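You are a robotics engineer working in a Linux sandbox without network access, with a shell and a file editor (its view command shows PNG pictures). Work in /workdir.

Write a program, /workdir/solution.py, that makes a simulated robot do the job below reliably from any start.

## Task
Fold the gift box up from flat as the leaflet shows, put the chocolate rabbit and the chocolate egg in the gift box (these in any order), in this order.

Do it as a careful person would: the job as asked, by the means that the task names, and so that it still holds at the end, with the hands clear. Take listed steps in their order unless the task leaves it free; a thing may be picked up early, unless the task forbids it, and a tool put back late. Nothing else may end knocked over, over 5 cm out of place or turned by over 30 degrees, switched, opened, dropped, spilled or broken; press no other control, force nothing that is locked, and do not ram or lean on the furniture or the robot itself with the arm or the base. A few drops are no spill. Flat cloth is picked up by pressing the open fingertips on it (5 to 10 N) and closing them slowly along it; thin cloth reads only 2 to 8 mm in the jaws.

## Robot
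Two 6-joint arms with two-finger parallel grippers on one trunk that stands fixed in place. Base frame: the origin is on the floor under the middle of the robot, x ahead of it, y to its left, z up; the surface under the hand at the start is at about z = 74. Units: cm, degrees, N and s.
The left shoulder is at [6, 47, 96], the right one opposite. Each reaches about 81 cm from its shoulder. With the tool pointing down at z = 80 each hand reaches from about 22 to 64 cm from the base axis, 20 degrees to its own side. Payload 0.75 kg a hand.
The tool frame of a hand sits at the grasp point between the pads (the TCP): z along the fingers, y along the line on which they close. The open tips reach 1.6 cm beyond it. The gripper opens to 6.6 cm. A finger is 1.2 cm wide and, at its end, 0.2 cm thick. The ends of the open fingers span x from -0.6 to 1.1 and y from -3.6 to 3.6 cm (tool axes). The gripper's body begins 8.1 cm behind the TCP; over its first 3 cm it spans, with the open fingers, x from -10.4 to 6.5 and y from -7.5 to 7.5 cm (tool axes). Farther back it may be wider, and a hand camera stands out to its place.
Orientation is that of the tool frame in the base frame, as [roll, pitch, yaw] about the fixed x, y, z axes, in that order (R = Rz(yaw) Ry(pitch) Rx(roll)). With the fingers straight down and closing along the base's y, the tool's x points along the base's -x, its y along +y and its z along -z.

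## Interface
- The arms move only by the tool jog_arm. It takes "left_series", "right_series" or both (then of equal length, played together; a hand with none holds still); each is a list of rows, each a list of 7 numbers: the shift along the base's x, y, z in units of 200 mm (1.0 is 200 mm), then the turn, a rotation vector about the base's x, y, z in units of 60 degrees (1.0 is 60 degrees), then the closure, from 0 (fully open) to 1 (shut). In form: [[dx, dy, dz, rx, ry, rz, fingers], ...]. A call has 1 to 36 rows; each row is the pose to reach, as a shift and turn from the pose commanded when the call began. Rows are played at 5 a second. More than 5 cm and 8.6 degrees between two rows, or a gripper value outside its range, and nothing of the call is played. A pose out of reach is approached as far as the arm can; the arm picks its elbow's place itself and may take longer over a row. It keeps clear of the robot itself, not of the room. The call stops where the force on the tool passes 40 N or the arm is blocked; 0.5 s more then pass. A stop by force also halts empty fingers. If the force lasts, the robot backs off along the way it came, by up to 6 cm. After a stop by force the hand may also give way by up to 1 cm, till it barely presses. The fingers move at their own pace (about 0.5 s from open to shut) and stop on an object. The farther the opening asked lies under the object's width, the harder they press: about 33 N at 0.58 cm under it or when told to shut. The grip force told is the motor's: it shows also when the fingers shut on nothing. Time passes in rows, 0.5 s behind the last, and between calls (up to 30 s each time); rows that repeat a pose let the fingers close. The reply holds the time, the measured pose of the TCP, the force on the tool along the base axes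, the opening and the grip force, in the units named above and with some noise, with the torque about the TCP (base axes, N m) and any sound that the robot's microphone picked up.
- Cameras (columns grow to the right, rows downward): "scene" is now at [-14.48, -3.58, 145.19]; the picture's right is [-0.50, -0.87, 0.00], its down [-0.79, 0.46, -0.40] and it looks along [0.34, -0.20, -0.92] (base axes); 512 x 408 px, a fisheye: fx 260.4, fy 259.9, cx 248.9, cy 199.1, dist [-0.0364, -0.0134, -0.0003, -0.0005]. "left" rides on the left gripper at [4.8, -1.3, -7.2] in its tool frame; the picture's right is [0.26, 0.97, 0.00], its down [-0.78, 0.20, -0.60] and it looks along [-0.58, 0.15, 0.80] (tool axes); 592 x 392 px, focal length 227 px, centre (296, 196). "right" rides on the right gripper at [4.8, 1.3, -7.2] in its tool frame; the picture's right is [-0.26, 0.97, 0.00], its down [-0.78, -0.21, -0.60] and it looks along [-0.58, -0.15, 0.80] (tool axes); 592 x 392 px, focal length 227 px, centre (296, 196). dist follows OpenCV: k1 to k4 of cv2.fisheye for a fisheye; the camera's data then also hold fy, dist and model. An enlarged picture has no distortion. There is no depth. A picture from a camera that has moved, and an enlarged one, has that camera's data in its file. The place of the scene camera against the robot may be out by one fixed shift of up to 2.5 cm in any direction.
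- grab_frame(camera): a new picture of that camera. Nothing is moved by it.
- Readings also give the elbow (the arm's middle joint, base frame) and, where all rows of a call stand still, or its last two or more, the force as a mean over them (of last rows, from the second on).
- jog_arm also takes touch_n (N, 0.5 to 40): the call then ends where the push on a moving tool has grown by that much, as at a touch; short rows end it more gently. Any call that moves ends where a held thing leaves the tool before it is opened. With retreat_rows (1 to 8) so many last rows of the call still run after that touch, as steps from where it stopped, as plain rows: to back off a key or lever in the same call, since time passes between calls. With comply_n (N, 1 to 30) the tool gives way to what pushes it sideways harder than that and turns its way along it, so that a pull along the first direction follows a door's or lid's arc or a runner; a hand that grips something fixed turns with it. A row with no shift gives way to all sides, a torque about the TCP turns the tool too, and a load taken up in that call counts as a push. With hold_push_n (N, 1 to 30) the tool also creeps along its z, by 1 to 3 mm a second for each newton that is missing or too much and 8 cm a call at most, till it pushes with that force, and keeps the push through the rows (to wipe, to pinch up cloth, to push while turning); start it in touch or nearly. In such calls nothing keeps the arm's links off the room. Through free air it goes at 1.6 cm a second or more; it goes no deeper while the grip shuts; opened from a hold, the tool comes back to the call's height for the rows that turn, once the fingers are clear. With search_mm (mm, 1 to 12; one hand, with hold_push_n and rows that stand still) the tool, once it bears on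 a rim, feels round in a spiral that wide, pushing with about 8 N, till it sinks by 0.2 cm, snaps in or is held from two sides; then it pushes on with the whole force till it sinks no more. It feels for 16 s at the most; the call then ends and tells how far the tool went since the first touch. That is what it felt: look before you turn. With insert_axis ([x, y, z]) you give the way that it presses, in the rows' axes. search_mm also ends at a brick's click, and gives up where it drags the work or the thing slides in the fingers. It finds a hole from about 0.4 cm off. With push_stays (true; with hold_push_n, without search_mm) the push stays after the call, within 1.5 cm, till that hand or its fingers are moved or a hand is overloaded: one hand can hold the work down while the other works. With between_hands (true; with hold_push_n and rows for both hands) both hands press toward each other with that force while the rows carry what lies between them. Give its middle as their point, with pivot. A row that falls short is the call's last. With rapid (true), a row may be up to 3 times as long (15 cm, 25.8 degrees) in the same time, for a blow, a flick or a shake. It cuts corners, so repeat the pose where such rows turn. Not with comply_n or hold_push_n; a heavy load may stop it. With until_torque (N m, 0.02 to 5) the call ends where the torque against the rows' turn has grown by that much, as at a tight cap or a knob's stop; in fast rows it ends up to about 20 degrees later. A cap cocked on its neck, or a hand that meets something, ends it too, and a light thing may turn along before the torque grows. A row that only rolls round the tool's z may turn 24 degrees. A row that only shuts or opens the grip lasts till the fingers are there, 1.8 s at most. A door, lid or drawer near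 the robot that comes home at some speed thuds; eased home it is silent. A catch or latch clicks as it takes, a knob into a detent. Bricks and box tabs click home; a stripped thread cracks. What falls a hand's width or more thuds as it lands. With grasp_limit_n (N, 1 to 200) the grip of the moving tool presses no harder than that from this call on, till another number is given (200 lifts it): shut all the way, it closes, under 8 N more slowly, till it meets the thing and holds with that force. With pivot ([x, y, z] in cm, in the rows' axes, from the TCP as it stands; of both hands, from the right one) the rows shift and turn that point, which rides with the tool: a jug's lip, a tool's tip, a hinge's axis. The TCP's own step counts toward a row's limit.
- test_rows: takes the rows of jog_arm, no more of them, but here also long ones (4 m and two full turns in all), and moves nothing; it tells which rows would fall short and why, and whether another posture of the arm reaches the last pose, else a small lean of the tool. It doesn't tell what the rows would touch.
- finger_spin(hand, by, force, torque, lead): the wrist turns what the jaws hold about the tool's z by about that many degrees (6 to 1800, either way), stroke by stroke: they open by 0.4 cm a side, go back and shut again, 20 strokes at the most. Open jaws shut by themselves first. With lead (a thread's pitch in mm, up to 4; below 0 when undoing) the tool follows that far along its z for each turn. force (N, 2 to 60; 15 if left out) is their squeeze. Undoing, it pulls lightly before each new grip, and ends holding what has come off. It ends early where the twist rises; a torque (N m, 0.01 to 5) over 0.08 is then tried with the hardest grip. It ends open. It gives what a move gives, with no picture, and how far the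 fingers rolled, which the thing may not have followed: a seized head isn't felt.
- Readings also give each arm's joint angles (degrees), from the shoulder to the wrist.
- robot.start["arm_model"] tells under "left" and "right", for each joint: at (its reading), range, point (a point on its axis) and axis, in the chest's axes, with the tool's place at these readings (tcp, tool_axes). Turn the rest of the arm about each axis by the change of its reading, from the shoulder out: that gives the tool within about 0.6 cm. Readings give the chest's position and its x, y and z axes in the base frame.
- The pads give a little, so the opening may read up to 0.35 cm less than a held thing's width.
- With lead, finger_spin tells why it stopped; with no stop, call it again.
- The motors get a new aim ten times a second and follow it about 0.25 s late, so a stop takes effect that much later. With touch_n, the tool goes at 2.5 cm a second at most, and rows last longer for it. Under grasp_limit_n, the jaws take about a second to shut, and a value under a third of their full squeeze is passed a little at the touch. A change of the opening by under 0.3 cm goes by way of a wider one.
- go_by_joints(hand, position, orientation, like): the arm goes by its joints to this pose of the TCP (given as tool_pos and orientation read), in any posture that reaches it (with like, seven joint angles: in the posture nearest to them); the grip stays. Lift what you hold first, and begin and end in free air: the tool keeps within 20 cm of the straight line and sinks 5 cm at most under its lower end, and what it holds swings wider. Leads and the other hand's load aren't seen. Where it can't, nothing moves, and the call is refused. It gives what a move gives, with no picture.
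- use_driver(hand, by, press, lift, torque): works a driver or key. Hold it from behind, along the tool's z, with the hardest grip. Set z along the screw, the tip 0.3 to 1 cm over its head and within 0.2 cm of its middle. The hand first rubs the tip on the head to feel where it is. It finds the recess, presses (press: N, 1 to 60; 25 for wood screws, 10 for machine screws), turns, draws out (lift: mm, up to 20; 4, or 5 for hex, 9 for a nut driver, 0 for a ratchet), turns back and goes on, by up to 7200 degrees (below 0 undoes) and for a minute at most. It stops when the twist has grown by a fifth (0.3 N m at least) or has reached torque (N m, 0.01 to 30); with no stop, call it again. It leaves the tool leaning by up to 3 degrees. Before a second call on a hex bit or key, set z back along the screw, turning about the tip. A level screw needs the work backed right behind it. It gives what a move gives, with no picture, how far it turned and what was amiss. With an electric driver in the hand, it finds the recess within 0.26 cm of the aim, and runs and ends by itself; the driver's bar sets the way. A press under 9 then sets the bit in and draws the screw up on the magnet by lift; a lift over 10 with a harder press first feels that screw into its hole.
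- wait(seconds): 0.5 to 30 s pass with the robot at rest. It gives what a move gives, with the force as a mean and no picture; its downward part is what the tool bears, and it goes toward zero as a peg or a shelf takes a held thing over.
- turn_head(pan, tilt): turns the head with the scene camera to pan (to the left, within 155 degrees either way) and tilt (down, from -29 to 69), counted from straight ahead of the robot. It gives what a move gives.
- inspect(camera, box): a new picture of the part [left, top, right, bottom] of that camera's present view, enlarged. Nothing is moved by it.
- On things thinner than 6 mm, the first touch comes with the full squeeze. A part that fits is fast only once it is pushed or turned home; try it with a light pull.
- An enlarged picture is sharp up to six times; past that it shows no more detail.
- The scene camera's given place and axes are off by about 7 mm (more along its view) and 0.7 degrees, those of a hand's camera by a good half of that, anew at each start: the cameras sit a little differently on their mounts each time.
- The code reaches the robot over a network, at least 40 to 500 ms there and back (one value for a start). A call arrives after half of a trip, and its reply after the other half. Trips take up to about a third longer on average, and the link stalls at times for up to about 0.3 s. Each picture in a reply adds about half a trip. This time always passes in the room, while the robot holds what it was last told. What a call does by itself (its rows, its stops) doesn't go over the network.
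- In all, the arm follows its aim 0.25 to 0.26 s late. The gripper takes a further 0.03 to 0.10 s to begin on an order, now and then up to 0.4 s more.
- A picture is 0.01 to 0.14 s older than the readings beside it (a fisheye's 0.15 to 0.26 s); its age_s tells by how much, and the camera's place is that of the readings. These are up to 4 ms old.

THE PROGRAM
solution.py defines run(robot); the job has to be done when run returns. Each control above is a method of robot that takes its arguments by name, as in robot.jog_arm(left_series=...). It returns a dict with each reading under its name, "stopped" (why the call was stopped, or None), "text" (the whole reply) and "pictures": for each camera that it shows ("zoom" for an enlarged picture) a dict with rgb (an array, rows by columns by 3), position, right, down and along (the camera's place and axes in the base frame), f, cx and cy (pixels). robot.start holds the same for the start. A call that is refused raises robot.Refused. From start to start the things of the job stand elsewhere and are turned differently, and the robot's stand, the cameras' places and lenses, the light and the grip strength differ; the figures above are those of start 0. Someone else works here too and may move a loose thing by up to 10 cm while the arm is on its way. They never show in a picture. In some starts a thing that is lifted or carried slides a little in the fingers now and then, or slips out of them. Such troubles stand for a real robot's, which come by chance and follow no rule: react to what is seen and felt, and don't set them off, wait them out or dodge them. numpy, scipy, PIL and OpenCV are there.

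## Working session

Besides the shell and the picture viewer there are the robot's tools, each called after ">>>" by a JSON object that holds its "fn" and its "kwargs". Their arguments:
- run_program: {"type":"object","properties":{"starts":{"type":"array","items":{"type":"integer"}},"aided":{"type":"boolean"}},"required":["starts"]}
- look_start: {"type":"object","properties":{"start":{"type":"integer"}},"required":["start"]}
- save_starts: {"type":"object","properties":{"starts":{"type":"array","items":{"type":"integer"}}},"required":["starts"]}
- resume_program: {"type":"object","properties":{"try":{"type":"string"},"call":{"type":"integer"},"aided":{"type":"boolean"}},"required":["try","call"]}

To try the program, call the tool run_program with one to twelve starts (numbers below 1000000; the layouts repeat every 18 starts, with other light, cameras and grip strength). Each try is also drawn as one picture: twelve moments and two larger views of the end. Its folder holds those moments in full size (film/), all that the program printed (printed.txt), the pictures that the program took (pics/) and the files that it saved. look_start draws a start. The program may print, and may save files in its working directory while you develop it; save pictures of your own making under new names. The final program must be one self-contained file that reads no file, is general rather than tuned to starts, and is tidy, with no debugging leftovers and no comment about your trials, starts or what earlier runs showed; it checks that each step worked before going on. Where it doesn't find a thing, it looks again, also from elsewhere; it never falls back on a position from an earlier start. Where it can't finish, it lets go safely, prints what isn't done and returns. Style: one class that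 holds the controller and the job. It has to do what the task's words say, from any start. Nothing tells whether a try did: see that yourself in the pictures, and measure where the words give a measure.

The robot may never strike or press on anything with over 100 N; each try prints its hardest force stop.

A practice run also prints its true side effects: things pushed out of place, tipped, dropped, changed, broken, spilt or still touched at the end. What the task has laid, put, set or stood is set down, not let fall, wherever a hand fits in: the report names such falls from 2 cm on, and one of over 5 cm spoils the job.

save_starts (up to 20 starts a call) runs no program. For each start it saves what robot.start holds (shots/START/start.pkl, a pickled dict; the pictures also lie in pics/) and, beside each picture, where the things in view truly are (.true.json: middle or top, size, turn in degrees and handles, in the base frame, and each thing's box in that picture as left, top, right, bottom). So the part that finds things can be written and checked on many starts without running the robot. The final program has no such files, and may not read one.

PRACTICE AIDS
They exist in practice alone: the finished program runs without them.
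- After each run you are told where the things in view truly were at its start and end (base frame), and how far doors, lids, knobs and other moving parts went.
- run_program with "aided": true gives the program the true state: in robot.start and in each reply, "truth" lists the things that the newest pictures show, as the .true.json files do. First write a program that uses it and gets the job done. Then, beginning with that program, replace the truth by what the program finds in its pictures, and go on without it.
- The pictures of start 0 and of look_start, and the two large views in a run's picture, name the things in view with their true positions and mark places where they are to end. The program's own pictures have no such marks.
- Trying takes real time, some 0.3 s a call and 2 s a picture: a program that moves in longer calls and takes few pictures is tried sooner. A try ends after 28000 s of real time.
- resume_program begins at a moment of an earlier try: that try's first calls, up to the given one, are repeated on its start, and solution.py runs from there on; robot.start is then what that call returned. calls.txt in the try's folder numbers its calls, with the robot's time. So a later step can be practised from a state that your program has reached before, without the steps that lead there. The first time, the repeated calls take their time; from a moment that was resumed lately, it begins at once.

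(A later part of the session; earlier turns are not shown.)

```bash
cd /workdir; ls; ls dev; wc -l dev/p*.py; cat dev/mk.sh; cat dev/p5_job.py
```

```text
bak
dev
m.png
m0.png
m1.png
pics
runs
shots
solution.py
start0
brief.py
c1.py
e1.py
e10.py
e11.py
e12.py
e13.py
e14.py
e15.py
e16.py
e17.py
e18.py
e19.py
e2.py
e20.py
e21.py
e3.py
e4.py
e5.py
e6.py
e7.py
e8.py
e9.py
ed.py
id.py
id2.py
lc.sh
lg.sh
lib.py
mk.sh
mont.py
p1_head.py
p2_see.py
p3_motion.py
p4_073.bak
p4_fold.py
p5_job.py
rab.py
shots.py
show.sh
sk.py
sk_064.py
tc.py
tc2.py
tf.py
top.py
vis.py
wrap.py
  297 dev/p1_head.py
  152 dev/p2_see.py
  449 dev/p3_motion.py
  253 dev/p4_fold.py
  295 dev/p5_job.py
 1446 total
#!/bin/bash
cd /workdir/dev; cat p[1-9]_*.py wrap.py $1.py > ../solution.py; python3 -c "import ast;ast.parse(open('/workdir/solution.py').read())"

    # ------------------------------------------------------------ the chocolates

    def sight(self, picture, name):
        """Note where a picture shows a chocolate on the table; gives it, or None."""
        for thing in find_chocolates(picture, self.middle):
            if thing.name == name and self.leaflet_gap([[*thing.place, TABLE]]) > 1:
                self.things[name] = thing
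                return thing
        return None

    def find(self, name):
        """Look for a chocolate where it last was, then all over the mat, then through the hands' cameras."""
        self.stand_aside()
        views = [(self.things[name].place, (13, 13))] if name in self.things else []
        for middle, reach in views + [((42, y), (24, 26)) for y in (25, -25, 0)]:
            if self.sight(self.zoom(middle, reach), name):
                return self.things[name]
        for k in SIDES:
            for x, y in ((36, 38), (40, 22), (40, 6), (30, 6)):
                view = np.array([x, k * y, TABLE + 16]), oriented(-X * k * RESTING[1], 0), OPEN
                if self.clearance(k, *view) < 1:
                    continue
                self.drive({k: [view]}, step=3.5)
                if self.sight(self.hand_picture(k), name):
                    self.stand_aside()
                    return self.things[name]
            self.stand_aside()
        raise RuntimeError(f"the {name} is nowhere to be seen")

    def obstacles(self, name):
        """Balls on the edges of the box and in the other chocolate."""
        edges = np.vstack([np.linspace(corners, np.roll(corners, 1, 0), 12).reshape(-1, 3)
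                           for _, corners in panels(self.folds)])
        edges = self.middle + edges[edges[:, 2] > 1.5] @ turn(Z * self.yaw).T
        others = [placed_balls(thing)[0] for other, thing in self.things.items() if other != name]
        return np.vstack([np.c_[edges, np.full(len(edges), CARD / 2)], *others])

    def plan_grasp(self, thing, place, yaw, elbow):
        """How to take a chocolate to a place, gripped along a yaw there (if any), with room and the least lean."""
        balls, grip = placed_balls(thing)
        around, head = self.obstacles(thing.name), balls[balls[:, 2] > grip[2] + 3]
        hover = np.r_[grip[:2], max((balls[:, 2] + balls[:, 3]).max() + 3, TABLE + 8.5)]
        near_side = 1 if thing.place[1] + place[1] > 2 * self.middle[1] else -1
        turns = [0] if yaw is None else (yaw - thing.yaw) % 180 - np.array([0, 180])
        best = None
        for lean in (0, 10, 20, 30):
            for k, heading, spin in product(SIDES, range(0, 360 if lean else 1, 45),
                                            (thing.yaw + 90) % 180 - np.array([0, 180])):
                axes = oriented(turn(Z * heading) @ X * lean, spin)
                point = np.r_[grip[:2], max(grip[2], TABLE + 1.2 + OPEN / 2 * abs(axes[2, 1]))]
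                tips = axes @ np.subtract(TIP, PADS)
                room = min(self.clearance(k, point + tips, axes, OPEN, around),
                           self.clearance(k, hover + tips + 1.5 * Z, axes, OPEN, elbow=elbow),
                           hand_gap(point - axes @ PADS, axes, 5, head) + 1)
                for angle in turns if room > -1 else ():
                    if max(abs(spin), abs(spin + angle)) > 155:
                        continue
                    there = self.clearance(k, np.r_[place, point[2] + CARD] + turn(Z * angle) @ tips,
                                           turn(Z * angle) @ axes, 5.6, around)
                    score = min(room, there + 0.5, 1) - lean / 30 - (abs(spin) + abs(angle)) / 900 + 0.3 * k * near_side
                    if min(room, there) > -1 and (best is None or score > best.score):
                        best = SimpleNamespace(k=k, hover=hover, point=point, axes=axes, turn=angle, score=score)
            if best and best.score > 0.95 - lean / 30:
                break
        return best

    def pick(self, name, place, yaw):
        """Grip a chocolate, after a close look from above it; gives the grasp."""
        thing = self.things[name]
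        for _ in range(4):
            grasp = self.plan_grasp(thing, place, yaw, 38) or self.plan_grasp(thing, place, yaw, 20)
            if grasp is None:
                raise RuntimeError(f"no hand has room to take the {name}")
            k = self.worker = grasp.k
            self.hands[k].point = PADS
            turning = [np.clip(grasp.hover[0], 32, 42), grasp.hover[1], TABLE + 18]
            self.drive({k: [(turning, grasp.axes, OPEN), (grasp.hover + 1.5 * Z,), (grasp.hover,)]},
                       step=3.5, degrees=7, free=True)
            seen = self.sight(self.hand_picture(k), name)
            if seen and np.linalg.norm(seen.place - thing.place) < 2 and abs(sin(seen.yaw - thing.yaw)) < sin(25):
                break
            self.stand_aside()
            thing = seen or self.find(name)
        else:
            raise RuntimeError(f"the {name} is not where it seemed to be")
        change = (seen.yaw - thing.yaw + 90) % 180 - 90
        grasp.axes, grasp.turn = turn(Z * change) @ grasp.axes, grasp.turn - change
        grasp.point[:2] = seen.place
        self.drive({k: [(np.r_[seen.place, grasp.hover[2] - 1.5], grasp.axes)]}, step=1, free=True)
        gaps = [np.linalg.norm(now.place - seen.place) for now in find_chocolates(self.hand_picture(k), self.middle)
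                if now.name == name]
        if min(gaps, default=0) > 2:
            raise RuntimeError(f"the {name} has moved")
        self.drive({k: [(grasp.point + 0.5 * Z,)]}, step=1.2, dwell=2, touch_n=12)
        if self.tip(k)[2] > grasp.point[2] + 1.5:
            raise RuntimeError(f"the fingers do not get down beside the {name}")
        self.drive({k: [(grasp.point,)]}, step=0.3, free=True)
        self.set_jaws(k, 0, rows=8, grasp_limit_n=GENTLE)
        # Fingertips that bear on the table cannot shut fully: ease them off it before the grip is judged.
        self.drive({k: [(grasp.point + 0.35 * Z,)]}, step=0.2, dwell=4)
        grasp.width = self.width(k)
        if grasp.width < 3.5:
            raise RuntimeError(f"the fingers have missed the {name}")
        return grasp

    def carry(self, name, grasp, place):
        """Carry a gripped chocolate to above a place: low over the table, and higher only over what is in the way."""
        k, around = grasp.k, self.obstacles(name)
        line = np.linspace(grasp.point[:2], place, int(np.linalg.norm(place - grasp.point[:2]) / 2) + 2)
        apart = np.linalg.norm(line[:, None] - around[:, :2], axis=2) - around[:, 3]
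        lifts = 1.5 + (around[:, 2] + around[:, 3] - TABLE - 2 * (apart - 6).clip(0)).max(1, initial=0)
        roomy = [x > DECK + 12 and self.leaflet_gap([[x + 12, y, TABLE + 10]]) > 0 for x, y in line[1:-1]]
        parts = np.cumsum([0, *roomy, 1]) / (sum(roomy) + 1)
        self.carrying = True
        self.drive({k: [(grasp.point + lifts[0] * Z,)]}, step=1, dwell=1)
        if self.width(k) < grasp.width - 0.5:
            raise RuntimeError(f"the {name} is slipping out of the fingers")
        self.drive({k: [(np.r_[point, grasp.point[2] + lift], turn(Z * grasp.turn * part) @ grasp.axes)
                        for point, lift, part in zip(line, lifts, parts)]}, free=True)

    def put(self, name, grasp, place, floor):
        """Set the carried chocolate down on a floor of that height and draw the hand off it."""
        k, point = grasp.k, np.r_[place, grasp.point[2] + floor]
        self.drive({k: [(np.r_[place, self.aim(k)[2]],), (point + Z,)]}, step=1.2, free=True)
        if self.width(k) < 3.5:
            raise RuntimeError(f"the {name} has slipped out of the fingers")
        self.drive({k: [(point - 0.25 * Z,)]}, step=0.3, dwell=2)
        self.carrying = False
        self.set_jaws(k, min(OPEN, self.width(k) + 1.4), rows=6)
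        self.things[name].place = place
        self.drive({k: [(point + 10 * Z,)]}, step=1.5, grasp_limit_n=200)

    def in_the_way(self, name, place):
        """Whether a chocolate at a place would be touched as the blank is brought in and folded."""
        margin, work = ((4.5, (18, 28)), (9, (24, 36)))[name == "rabbit"]
        for part in np.linspace(0, 1, 5):
            middle = self.middle[:2] + part * ([WORK_X, WORK_Y] - self.middle[:2])
            own = np.abs((place - middle) @ turn(Z * self.yaw * (1 - part))[:2, :2])
            if np.linalg.norm((own - [HALF_WIDTH + WALL, FLAP_EDGE]).clip(0)) < margin:
                return True
        return bool(np.all(np.abs(place - [WORK_X - 1.5, WORK_Y - 2]) < work))

    def park(self, name):
        """Stand a chocolate at the nearest place that is out of the way."""
        thing, other = self.find(name), self.obstacles(name)[:, :2]
        places = [place for place in map(np.array, product(np.arange(36.0, 47, 2), np.arange(-46.0, 47)))
                  if not any(self.in_the_way(name, place + [0, y]) for y in (-2.5, 2.5))
                  and np.linalg.norm(other - place, axis=1).min(initial=np.inf) > 10]
        if not places:
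            raise RuntimeError(f"there is no place for the {name} to wait")
        place = min(places, key=lambda place: np.linalg.norm(place - thing.place))
        grasp = self.pick(name, place, None)
        self.carry(name, grasp, place)
        self.put(name, grasp, place, 0)

    def in_the_box(self, name):
        return bool(np.all(np.abs(self.own(LEFT, np.r_[self.things[name].place, TABLE])[:2]) < (4.3, 6.8)))

    def stow(self, name):
        """Set a chocolate into the end of the box that is farther from the other one."""
        def berth():
            return self.spot(end, 0, 4 - overhang, 0)[:2]

        other = next(thing for other, thing in self.things.items() if other != name)
        end, overhang = max(SIDES, key=lambda k: np.linalg.norm(self.spot(k, 0, 4, 0)[:2] - other.place)), 0
        grasp, yaw = self.pick(name, berth(), self.yaw), self.yaw
        balls, grip = placed_balls(self.things[name])
        along = (balls[:, :3] - grip) @ turn(Z * grasp.turn).T @ self.own_axes(end)[:, 1]
        overhang = ((along + balls[:, 3]).max() + (along - balls[:, 3]).min()) / 2
        self.glance()
        self.carry(name, grasp, berth())
        if self.glance():
            self.drive({grasp.k: [(np.r_[berth(), self.aim(grasp.k)[2]],
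                                   turn(Z * (self.yaw - yaw)) @ self.hands[grasp.k].axes)]}, free=True)
        self.put(name, grasp, berth(), CARD)

    # ------------------------------------------------------------ the job

    def until(self, done, step, look, tries=4):
        """Repeat a step until a look shows that it has worked; done and step are told how often it was tried."""
        for tried in range(tries + 1):
            if done(tried):
                return
            if tried == tries:
                raise RuntimeError(f"it did not work in {tries} tries")
            try:
                step(tried)
            except RuntimeError as trouble:
                print(f"trying again: {trouble}")
                self.back_off()
            look()

    def look(self):
        """Measure where the box lies and how its panels stand."""
        self.stand_by()
        self.locate_box()
        near_wall = self.folds["wall", RIGHT]
        self.folds = measure_folds(self.picture, self.middle, self.yaw, self.folds)
        if self.middle[0] < 34 and near_wall < 36:  # the deck hides its edge
            self.folds["wall", RIGHT] = near_wall

    def clear_space(self):
        """Move the chocolates that are in the way of the folding."""
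        picture = self.zoom((42, 0), (20, 44))
        for name in CHOCOLATES:
            self.sight(picture, name)
            if self.in_the_way(name, self.things[name].place):
                self.until(lambda _: not self.in_the_way(name, self.things[name].place),
                           lambda _: self.park(name), lambda: self.find(name))
                self.stand_by()
                self.locate_box()

    def fold(self, angle, wanted, place, *steps):
        """Bring the box to a place and fold on it until a picture shows the wanted angle, or nearly so on repeats."""
        def attempt(tried):
            self.clear_space()
            self.bring_box(place, 1 if tried < 2 else 0.55)
            for step in steps:
                step()

        self.until(lambda tried: angle() >= wanted * (1 - 0.03 * tried), attempt, self.look, tries=5)

    def fold_walls(self):
        far, near = self.wall_place(False), self.wall_place(True)
        self.fold(lambda: self.folds["wall", RIGHT], 8, far,
                  lambda: self.crease(LEFT), self.look, lambda: self.bring_box(near))
        self.fold(lambda: self.folds["wall", LEFT], 7, near, lambda: self.crease(RIGHT))
        self.fold(lambda: self.folds["wall", RIGHT], 86, near, lambda: self.raise_wall(RIGHT))
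        self.fold(lambda: self.folds["wall", LEFT], 86, far, lambda: self.raise_wall(LEFT))

    def fold_corners(self):
        def ears(k):
            return min(self.folds["ear", k, side] for side in SIDES)

        place = self.end_place(1.2, 1.7, 4)
        for k in SIDES:
            self.fold(lambda: ears(k), 15, place, lambda: self.fold_ears(k, 30))
            self.fold(lambda: self.folds["flap", k], 25, place, lambda: self.bend_flap(k))
        for k in SIDES:
            self.fold(lambda: ears(k), 60, place, lambda: self.fold_ears(k, 90))
        self.fold(lambda: min(self.folds["wall", k] for k in SIDES), 82, self.end_place(2.5, 4, 9),
                  lambda: self.right_walls(RIGHT))

    def fold_end(self, k):
        def roll():
            self.line_up(k, UPRIGHT)
            self.hold(-k, 0, 3.3)
            if self.folds["end", k] < 12:
                self.lift_end(k)
            self.roll_end(k)
            self.latch(k)

        def latched_angle():
            return self.folds["end", k] if self.clicks[k] and self.folds["flap", k] >= 100 else 0

        place = self.end_place(2.5, 4, 9)
        self.fold(lambda: self.folds["flap", k], 70, place, lambda: self.curl_flap(k))
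        self.fold(latched_angle, 75, place, roll)

    def put_in(self, name):
        def look():
            self.find(name)
            self.spot_box(self.middle)

        look()
        self.until(lambda _: self.in_the_box(name), lambda _: self.stow(name), look, tries=6)

    def find_all(self):
        for name in CHOCOLATES:
            self.find(name)
        self.table_edge = find_table_edge(self.zoom((30, 0), (12, 44)))
        self.locate_box()

    def job(self):
        steps = [("find the box", self.survey),
                 ("set the hands by the box", self.calibrate),
                 ("find the chocolates", self.find_all),
                 ("raise the long walls", self.fold_walls),
                 ("fold the ears in", self.fold_corners),
                 ("fold and latch the left end", lambda: self.fold_end(LEFT)),
                 ("fold and latch the right end", lambda: self.fold_end(RIGHT)),
                 ("put the egg into the box", lambda: self.put_in("egg")),
                 ("put the rabbit into the box", lambda: self.put_in("rabbit"))]
        for _ in range(3):
            try:
                while steps:
                    steps[0][1]()
                    steps.pop(0)
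                print("Done: the box is folded and latched, and both chocolates are in it.")
                return
            except RuntimeError as trouble:
                print(f"Could not {steps[0][0]}: {trouble}.")
                self.back_off()
        print(f"Not done: {'; '.join(what for what, _ in steps)}.")
```

```bash
cd /workdir; cat dev/p3_motion.py
```

```text
class GiftBoxRobot:
    """The controller of the two arms and the job."""

    def __init__(self, robot):
        self.robot = robot
        self.reading = robot.start
        self.hands = {k: self.new_hand(NAMES[k]) for k in SIDES}
        self.scene = None  # the scene camera's data with the head turned to the work
        self.scene_shift = np.zeros(3)
        self.picture = None  # the newest close picture of the box
        self.middle, self.yaw = np.array([WORK_X, 0.0, TABLE]), 0.0
        self.leaflet, self.table_edge = None, 0
        self.folds = {**{(name, k): 0 for name in ("wall", "end", "flap") for k in SIDES},
                      **{("ear", k, side): 0 for k in SIDES for side in SIDES}}
        self.things = {}  # the chocolates as they were last seen
        self.worker = LEFT  # the hand that works while the other one holds the box
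        self.carrying = False
        self.clicks = {k: 0 for k in SIDES}  # of the tabs at each end
        self.resync()

    # ------------------------------------------------------------ moving the arms

    def new_hand(self, name):
        model, chest = self.reading["arm_model"][name], np.array(self.reading["chest position"])
        axis = np.array(model["axis"])[JOINTS]
        u, _, v = np.linalg.svd(np.array(model["tool_axes"]).T)
        arm = SimpleNamespace(at=np.array(model["at"])[JOINTS], range=np.array(model["range"])[JOINTS],
                              point=np.array(model["point"])[JOINTS] + chest, tcp=model["tcp"] + chest,
                              axis=axis / np.linalg.norm(axis, axis=1, keepdims=True), axes=u @ v)
        return SimpleNamespace(name=name, arm=arm, point=TIP, opening=OPEN,
                               error=np.zeros(3), twist=np.eye(3), mount=np.zeros(3), mount_turn=np.zeros(3))

    def call(self, control, **arguments):
        try:
            reply = getattr(self.robot, control)(**arguments)
        except self.robot.Refused as refusal:
            self.resync(False)
            raise RuntimeError(f"{control} was refused: {refusal}") from refusal
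        self.reading = {**self.reading, **reply}
        heard = [line for line in reply["text"].splitlines() if line.startswith("heard")]
        self.clicks[self.worker] += "".join(heard).count("click")
        return reply

    def read_pose(self, k):
        name = NAMES[k]
        axes = Rotation.from_euler("xyz", self.reading[name + "_orientation"], degrees=True).as_matrix()
        return np.array(self.reading[name + "_tool_pos"]), axes

    def read_joints(self, k):
        guess = np.array(self.reading[NAMES[k] + "_joint angles"])[JOINTS]
        return inverse(self.hands[k].arm, *self.read_pose(k), guess)[0]

    def width(self, k):
        return self.reading[NAMES[k] + "_grip_width"]

    def tip(self, k):
        """Where the hand's working point has got to."""
        hand, (tcp, axes) = self.hands[k], self.read_pose(k)
        return tcp + hand.error + axes @ hand.twist @ hand.point

    def aim(self, k):
        """Where the hand's working point is meant to be."""
        hand = self.hands[k]
        return hand.tcp + hand.axes @ hand.point

    def rest_command(self, k):
        """The command that the robot holds after it has stopped a call."""
        arm, q = self.hands[k].arm, self.read_joints(k)
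        return forward(arm, q + sag(arm, q) + BAND * AT_REST)[:2]

    def resync(self, stopped=True):
        """Go on from where the hands are; only a stop changes the pose that the robot holds them at."""
        for k, hand in self.hands.items():
            tcp, axes = self.read_pose(k)
            hand.tcp, hand.axes, hand.q = tcp + hand.error, axes @ hand.twist, self.read_joints(k)
            hand.drag, hand.push = AT_REST.copy(), np.zeros(3)
            if stopped:
                hand.sent, hand.trim, hand.gain = self.rest_command(k), np.zeros(3), 1

    def joints_for(self, k, tcp, axes):
        hand = self.hands[k]
        return inverse(hand.arm, tcp - hand.error, axes @ hand.twist.T, hand.q)

    def plan(self, k, way, step, degrees):
        """Fine steps (TCP, axes, opening) through waypoints (point, axes, opening); None keeps a value."""
        hand = self.hands[k]
        point, (tilt, spin), opening = self.aim(k), tilt_and_spin(hand.axes), hand.opening
        steps = []
        for waypoint in way:
            target, axes, width = (*waypoint, None, None)[:3]
            target = point if target is None else np.asarray(target, float)
            new_tilt, new_spin = (tilt, spin) if axes is None else tilt_and_spin(axes)
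            opening = opening if width is None else width
            angle = np.hypot(np.linalg.norm(new_tilt - tilt), new_spin - spin)
            count = max(1, int(np.ceil(max(np.linalg.norm(target - point) / step, angle / degrees) - 1e-6)))
            for part in np.arange(1, count + 1) / count:
                axes = oriented(tilt + (new_tilt - tilt) * part, spin + (new_spin - spin) * part)
                steps.append((point + (target - point) * part - axes @ hand.point, axes, opening))
            point, tilt, spin = target, new_tilt, new_spin
        return steps

    def commands(self, k, steps, pushes, loading):
        """What to ask of the soft joints so that the hand follows the steps and exerts the pushes.

        Each joint is led by its sag, by its friction band in the way it moves (or, when loading,
        in the way it pushes) and by the torque that the push needs.
        """
        hand, rows = self.hands[k], []
        for (tcp, axes, opening), push in zip(steps, pushes):
            q, reached = self.joints_for(k, tcp, axes)
            if not reached:
                self.resync(False)
                raise RuntimeError(f"the {hand.name} hand does not reach that far")
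            jacobian = forward(hand.arm, q)[2]
            lever = 0.573 * jacobian[:3] + np.cross(jacobian[3:].T, axes @ hand.point / 100).T
            strain = lever.T @ push / STIFFNESS
            hand.drag = np.clip(strain / 0.2 if loading else hand.drag + (q - hand.q) / 0.08, -1, 1)
            hand.q, hand.tcp, hand.axes, hand.push = q, tcp, axes, push
            tcp, axes, _ = forward(hand.arm, q + sag(hand.arm, q) + BAND * hand.drag + strain)
            rows.append((tcp + hand.trim, axes, opening))
        return rows

    def within_limits(self, series):
        """The same series with rows put in wherever a step is longer than the robot takes."""
        last = {k: self.hands[k].sent for k in series}
        result = {k: [] for k in series}
        for rows in zip(*series.values()):
            moves = {k: (row[0] - last[k][0], turn_of(row[1] @ last[k][1].T)) for k, row in zip(series, rows)}
            count = max(int(max(np.linalg.norm(shift) / 4.8, np.linalg.norm(angle) / 8.3)) + 1
                        for shift, angle in moves.values())
            for (k, (shift, angle)), row in zip(moves.items(), rows):
                result[k] += [(last[k][0] + shift * part, turn(angle * part) @ last[k][1], row[2])
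                              for part in np.arange(1, count + 1) / count]
                last[k] = row
        return result

    def play(self, series, **options):
        """Send series of commands to the robot; raises RuntimeError if it stops short of their end."""
        slips = 0
        while any(series.values()):
            series = self.within_limits(series)
            rows = {NAMES[k] + "_series": [
                [*map(float, (tcp - self.hands[k].sent[0]) / 20),
                 *map(float, turn_of(axes @ self.hands[k].sent[1].T) / 60), float(1 - opening / OPEN)]
                for tcp, axes, opening in series[k][:36]] for k in series}
            reply = self.call("jog_arm", **rows, **options)
            stop, played = reply["stopped"], 36
            if stop and "held thing" in stop and slips < 4 and not self.carrying:
                # Card that shifts in the jaws ends the call like this: take the rows up again.
                slips, row = slips + 1, re.search(r"row (\d+)", stop)
                played, count = max(0, int(row.group(1)) - 2) if row else 0, len(next(iter(series.values())))
                for k, hand in self.hands.items():
                    series.setdefault(k, [(*hand.sent, hand.opening)] * count)
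                    hand.sent, hand.gain = (self.rest_command(k)[0] + hand.trim, self.rest_command(k)[1]), 1
            else:
                for k in series:
                    *self.hands[k].sent, self.hands[k].opening = series[k][:played][-1]
                if stop or "short" in reply["text"]:
                    self.resync("commanded pose is now" in reply["text"])
                    raise RuntimeError(stop or "a hand fell short of its pose")
            series = {k: commands[played:] for k, commands in series.items()}

    def drive(self, ways, pushes=None, step=2.5, degrees=5.5, dwell=0, loading=False, free=False, **options):
        """Move hands along ways in the base frame while their pushes change to the given ones.

        A push is one force, reached at the end, or a force for each step.
        A move through free air also trims away what the hand still misses by.
        """
        series = {}
        for k, way in ways.items():
            steps = self.plan(k, way, step, degrees)
            steps += steps[-1:] * (2 if free else dwell)
            old = self.hands[k].push
            new = np.asarray((pushes or {}).get(k, old), float)
            if new.ndim == 1:
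                new = np.linspace(old, new, len(steps) + 1)[1:]
            series[k] = self.commands(k, steps, [*new, *[new[-1]] * len(steps)], loading)
        count = max(map(len, series.values()))
        self.play({k: rows + rows[-1:] * (count - len(rows)) for k, rows in series.items()}, **options)
        for k in ways if free else ():
            hand = self.hands[k]
            miss = self.aim(k) - self.tip(k)
            hand.trim = hand.trim + (1 if np.linalg.norm(miss) > 0.9 else hand.gain) * np.clip(miss, -1.5, 1.5)
            hand.gain = 0.5

    def touch(self, sides, surface=None):
        """Let the fingertips bear lightly on what is under them; a known surface corrects the hands' heights."""
        self.drive({k: [(None,)] * 3 for k in sides}, {k: -5 * Z for k in sides}, loading=True)
        for k in sides:
            hand, (tcp, axes) = self.hands[k], self.read_pose(k)
            if surface is not None:
                ends = [[TIP[0] + x, y * (hand.opening / 2 + 0.2), TIP[2]] for x in (-0.6, 0.6) for y in (-1, 1)]
                lowest = (tcp + hand.error + ends @ (axes @ hand.twist).T)[:, 2].min()
                hand.error = hand.error + Z * np.clip(TABLE + surface - lowest, -0.6, 0.6)
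            hand.tcp = np.r_[hand.tcp[:2], tcp[2] + hand.error[2]]
            hand.q = self.joints_for(k, hand.tcp, hand.axes)[0]

    def bear_down(self, k, force):
        """Press with a force, and leave the joints in the middle of their friction so that they keep it."""
        self.drive({k: [(None,)] * 4}, {k: -force * Z}, loading=True)
        self.hands[k].drag = np.zeros(6)
        self.drive({k: [(None,)]})

    def set_jaws(self, k, opening, rows=3, **options):
        self.drive({k: [(None, None, opening)] * rows}, **options)

    # ------------------------------------------------------------ moving about the box

    def own_axes(self, k):
        return turn(Z * self.yaw) * [k, k, 1]

    def spot(self, k, *place):
        return self.middle + self.own_axes(k) @ place

    def own(self, k, point):
        return (point - self.middle) @ self.own_axes(k)

    def facing(self, k, lean_x, lean_y, spin):
        return turn(Z * self.yaw) @ turn(Y * k * lean_x) @ turn(-X * k * lean_y) @ turn(Z * k * spin) @ DOWN

    def way(self, k, *points):
        """Waypoints from points (x, y, z[, attitude[, opening]]) in the hand's own coordinates."""
        points = [(*point, None, None) for point in points]
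        return [(self.spot(k, *p[:3]), p[3] and self.facing(k, *p[3]), p[4]) for p in points]

    def work(self, k, *points, push=None, brace=None, **options):
        """Move one hand in its own coordinates; brace is a new push for the other hand, in that one's."""
        ways, pushes = {k: self.way(k, *points)}, {}
        if push is not None:
            pushes[k] = np.array(push) @ self.own_axes(k).T
        if brace is not None:
            ways[-k], pushes[-k] = [(None,)] * min(3, len(points)), self.own_axes(-k) @ brace
        self.drive(ways, pushes, **options)

    def line_up(self, k, attitude, opening=OPEN):
        """Turn the working hand to an attitude and the other one to hold the box, both well above it."""
        self.worker = k
        for hand in self.hands.values():
            hand.point = TIP
        self.drive({k: self.way(k, (0, 15, 11, attitude, opening)), -k: self.way(-k, (0, 11, 11, HOLDING, 0))},
                   degrees=7)
        self.confirm_box()

    def best_attitude(self, k, place, attitudes, opening):
        """The first of some attitudes in which the hand has room at a place, or else the one with the most."""
        return max(attitudes, key=lambda attitude: min(0.7, self.clearance(
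            k, self.spot(k, *place), self.facing(k, *attitude), opening)))

    def hold(self, k, x, y, attitude=HOLDING):
        """Pin the card to the table with the shut fingers."""
        self.work(k, (x, y, 8, attitude, 0), (x, y, 1.5), free=True)
        self.work(k, (x, y, CARD + 0.15), step=0.5)
        self.touch([k], CARD)
        self.bear_down(k, 17)
        self.confirm_box()

    def feel_table(self, k, x, y):
        """Set the working fingertip on the table; gives the height at which it just clears it."""
        for height in (0.45, 0.05):
            self.work(k, (x, y, height), step=0.5, dwell=1)
            if self.tip(k)[2] > self.aim(k)[2] + 0.35:
                break
        self.touch([k], 0)
        return self.aim(k)[2] - TABLE + 0.05

    def rise(self, height):
        """Take the pushes off and lift the hands straight up."""
        ways = {k: [(None,)] * 2 for k in SIDES}
        if any(hand.push.any() for hand in self.hands.values()):
            self.drive(ways, {k: np.zeros(3) for k in SIDES})
        ways = {k: [(self.aim(k) + Z * (TABLE + height - self.aim(k)[2]),)] for k in SIDES
                if self.aim(k)[2] < TABLE + height - 0.5}
        if ways:
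            self.drive(ways)

    def back_off(self):
        """Get clear of the work after a move was cut short: the working hand first, then the one that holds."""
        self.carrying = False
        for k in (self.worker, -self.worker) * 2:
            try:
                self.set_jaws(k, min(OPEN, self.width(k) + 1.5), grasp_limit_n=200)
                above = np.r_[self.aim(k)[:2], max(self.aim(k)[2], TABLE + 10)]
                self.drive({k: [(above + Z,), (above,)]}, {k: [np.zeros(3)]}, step=1.5, free=True)
            except RuntimeError as trouble:
                print(f"backing off: {trouble}")

    def stand_by(self):
        """Let go of the box and rest the hands beside it, where they hide nothing of it."""
        self.rise(9)
        ways = {}
        for k, hand in self.hands.items():
            hand.point = TIP
            x, y, z = self.own(k, self.aim(k))
            ways[k] = self.way(k, (x / 2, max(y, 13), max(z, 12))) + [
                (np.array([WORK_X, WORK_Y + 21 * k, TABLE + 14]), oriented(-X * k * RESTING[1], 0))]
        self.drive(ways, step=3.5, degrees=7)

    def stand_aside(self):
        """Hold the hands high and wide apart, so that the scene camera sees the whole mat."""
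        for hand in self.hands.values():
            hand.point = TIP
        self.rise(14)
        self.drive({k: [(np.array([33, 39 * k, TABLE + 27]), DOWN)] for k in SIDES}, step=3.5, degrees=7)

    def leaflet_gap(self, points):
        """How far points stay from the leaflet: a board 42 cm wide that leans back from its foot."""
        if self.leaflet is None:
            return np.inf
        foot, yaw = self.leaflet
        x, y, z = ((np.asarray(points) - foot) @ turn(Z * yaw)).T
        return np.max([z * sin(19) - x * cos(19), np.abs(y) - 21.5, z - 27, x - 20], 0).min()

    def clearance(self, k, point, axes, opening, balls=np.zeros((0, 4)), elbow=22):
        """The room that a hand with its tips at a point has from deck, leaflet and balls; -inf out of its reach."""
        hand, tcp = self.hands[k], point - axes @ TIP
        toward = tcp - hand.arm.point[0]
        heading = -k * np.degrees(np.arctan2(toward[1], toward[0]))
        q, reached = inverse(hand.arm, tcp, axes, [heading, 25, 70, 0, 70, heading + k * tilt_and_spin(axes)[1]])
        if not reached or q[2] < elbow or np.abs(q[3:]).max() > 165:
            return -np.inf
        points = tcp + hand_shape(opening) @ axes.T
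        deck_gap = points[:, 0].min() - hand.error[0] - DECK
        return min(deck_gap, self.leaflet_gap(points), hand_gap(tcp, axes, opening, balls))

    # ------------------------------------------------------------ looking

    def zoom(self, middle, reach):
        """An enlarged scene picture of the table within a reach (along x, along y) of a point."""
        corners = [[middle[0] + a * reach[0], middle[1] + b * reach[1], TABLE + z]
                   for a in (-1, 0, 1) for b in (-1, 0, 1) for z in (0, 6)]
        pixels = project(moved_camera(self.scene, self.scene_shift), corners).clip(0, self.scene["rgb"].shape[1::-1])
        box = [int(value) for value in (*pixels.min(0), *pixels.max(0))]
        return moved_camera(self.call("inspect", camera="scene", box=box)["pictures"]["zoom"], self.scene_shift)

    def hand_picture(self, k):
        """A picture of the hand's camera, with the camera's place set right."""
        hand = self.hands[k]
        picture = self.call("grab_frame", camera=hand.name)["pictures"][hand.name]
        tcp, axes = self.read_pose(k)
        rotation, tip = axes @ hand.mount_turn, tcp + axes @ TIP
        arm = picture["position"] - tip
        return moved_camera(picture, turn(rotation) @ arm - arm + axes @ hand.mount + hand.error, rotation)

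    def spot_box(self, near):
        """Look for the box's floor near a place; gives the scale at which it shows, or None."""
        for _ in range(2):
            picture = self.zoom(near, (13, 22))
            dots = find_dots(picture, self.middle)
            if dots is None:
                return None
            self.middle, self.yaw, scale = floor_pose(picture, *dots)
            self.picture = picture
            if np.linalg.norm(self.middle[:2] - near[:2]) < 3:
                break
            near = self.middle
        return scale

    def glance(self):
        """Follow the box between the hands, if enough of its floor shows; tells whether it has moved far."""
        picture = self.zoom(self.middle, (11, 15))
        dots = find_dots(picture, self.middle)
        if dots is None:
            return False
        middle, yaw, _ = floor_pose(picture, *dots)
        far = np.linalg.norm(middle - self.middle) > 1.5 or abs(yaw - self.yaw) > 8
        if far and len(dots[0]) < 11:
            return False
        self.middle, self.yaw = middle, yaw
        return far

    def confirm_box(self):
        if self.glance():
            raise RuntimeError("the box has moved")

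    def locate_box(self):
        """Measure where the box lies; if it is not where it was, search the mat with the hands aside."""
        scale = self.spot_box(self.middle)
        if scale is None:
            self.stand_aside()
            for near in (self.middle, *[np.array([x, y]) for x in (34, 50) for y in (0, -22, 22)]):
                scale = scale or self.spot_box(near)
        if scale is None:
            raise RuntimeError("the box is nowhere to be seen")
        return scale

    def survey(self):
        """Find the box and the leaflet."""
        self.rise(29)
        self.stand_aside()
        self.call("turn_head", pan=0, tilt=55)
        self.scene = self.call("grab_frame", camera="scene")["pictures"]["scene"]
        scale = self.locate_box()
        self.scene_shift[2] += (self.scene["position"][2] - TABLE) * (1 / scale - 1)
        self.locate_box()
        for reach in ((17, 40), (22, 48)):
            self.leaflet = self.leaflet or find_leaflet(self.zoom((56, 0), reach))

    def view_errors(self, k):
        """Look at the dots at three spins; gives the camera's mount error and how the hand is shifted and turned."""
        pictures, poses, shifts, turns = [], [], [], []
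        for spin in (90, 0, -90):
            views = [(self.middle + [x, k * y, 10], oriented(-X * k * lean, k * spin))
                     for y, lean in ((2, 22), (6, 22), (9, 30), (13, 32), (17, 32)) for x in (0, -3, 3, -7, 7)]
            view = next((view for view in views if self.clearance(k, *view, OPEN, elbow=50) > 1), None)
            if view is None:
                continue
            self.drive({k: [(view[0] + 3 * Z, view[1], OPEN), view]}, step=3.5, degrees=7, free=True)
            picture = self.hand_picture(k)
            found = find_dots(picture, self.middle)
            if found is None:
                continue
            pixels, dots = found[0], self.middle + found[1] @ turn(Z * self.yaw).T
            fit = least_squares(lambda x: (project(moved_camera(picture, x[:3], x[3:]), dots) - pixels).ravel(),
                                np.zeros(6), loss="soft_l1", f_scale=0.5)
            arm = self.tip(k) - picture["position"]
            shift = fit.x[:3] + turn(fit.x[3:]) @ arm - arm
            if np.std(fit.fun) < 1.5 and np.linalg.norm(shift) < 5:
                pictures.append(picture)
                poses.append(self.read_pose(k))
                shifts.append(shift)
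                turns.append(fit.x[3:] @ poses[-1][1])
        mount = mount_error(pictures, *poses[0]) if len(pictures) >= 2 else None
        if mount is None:
            return None
        return mount, np.mean([shift - axes @ mount for shift, (_, axes) in zip(shifts, poses)], 0), np.mean(turns, 0)

    def calibrate(self):
        """Tie the hands and their cameras to the scene camera by the dots that all of them see."""
        found = {}
        for k in SIDES:
            self.worker = k
            for _ in range(3):
                found[k], seen = self.view_errors(k), self.middle
                self.stand_aside()
                self.locate_box()
                if found[k] is not None and np.linalg.norm(self.middle - seen) < 0.3:
                    break
            else:
                raise RuntimeError(f"the {NAMES[k]} hand's camera does not see the box")
        offset = (found[LEFT][1] + found[RIGHT][1]) * [0.5, 0.5, 0]
        for k, hand in self.hands.items():
            hand.mount, hand.error, hand.mount_turn = found[k][0], found[k][1] - offset, found[k][2]
            hand.twist = turn(Z * hand.mount_turn[2])
            hand.tcp, hand.axes = hand.tcp + hand.error, hand.axes @ hand.twist
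        self.scene_shift, self.middle = self.scene_shift - offset, self.middle - offset
        if self.leaflet:
            self.leaflet = self.leaflet[0] - offset, self.leaflet[1]
```

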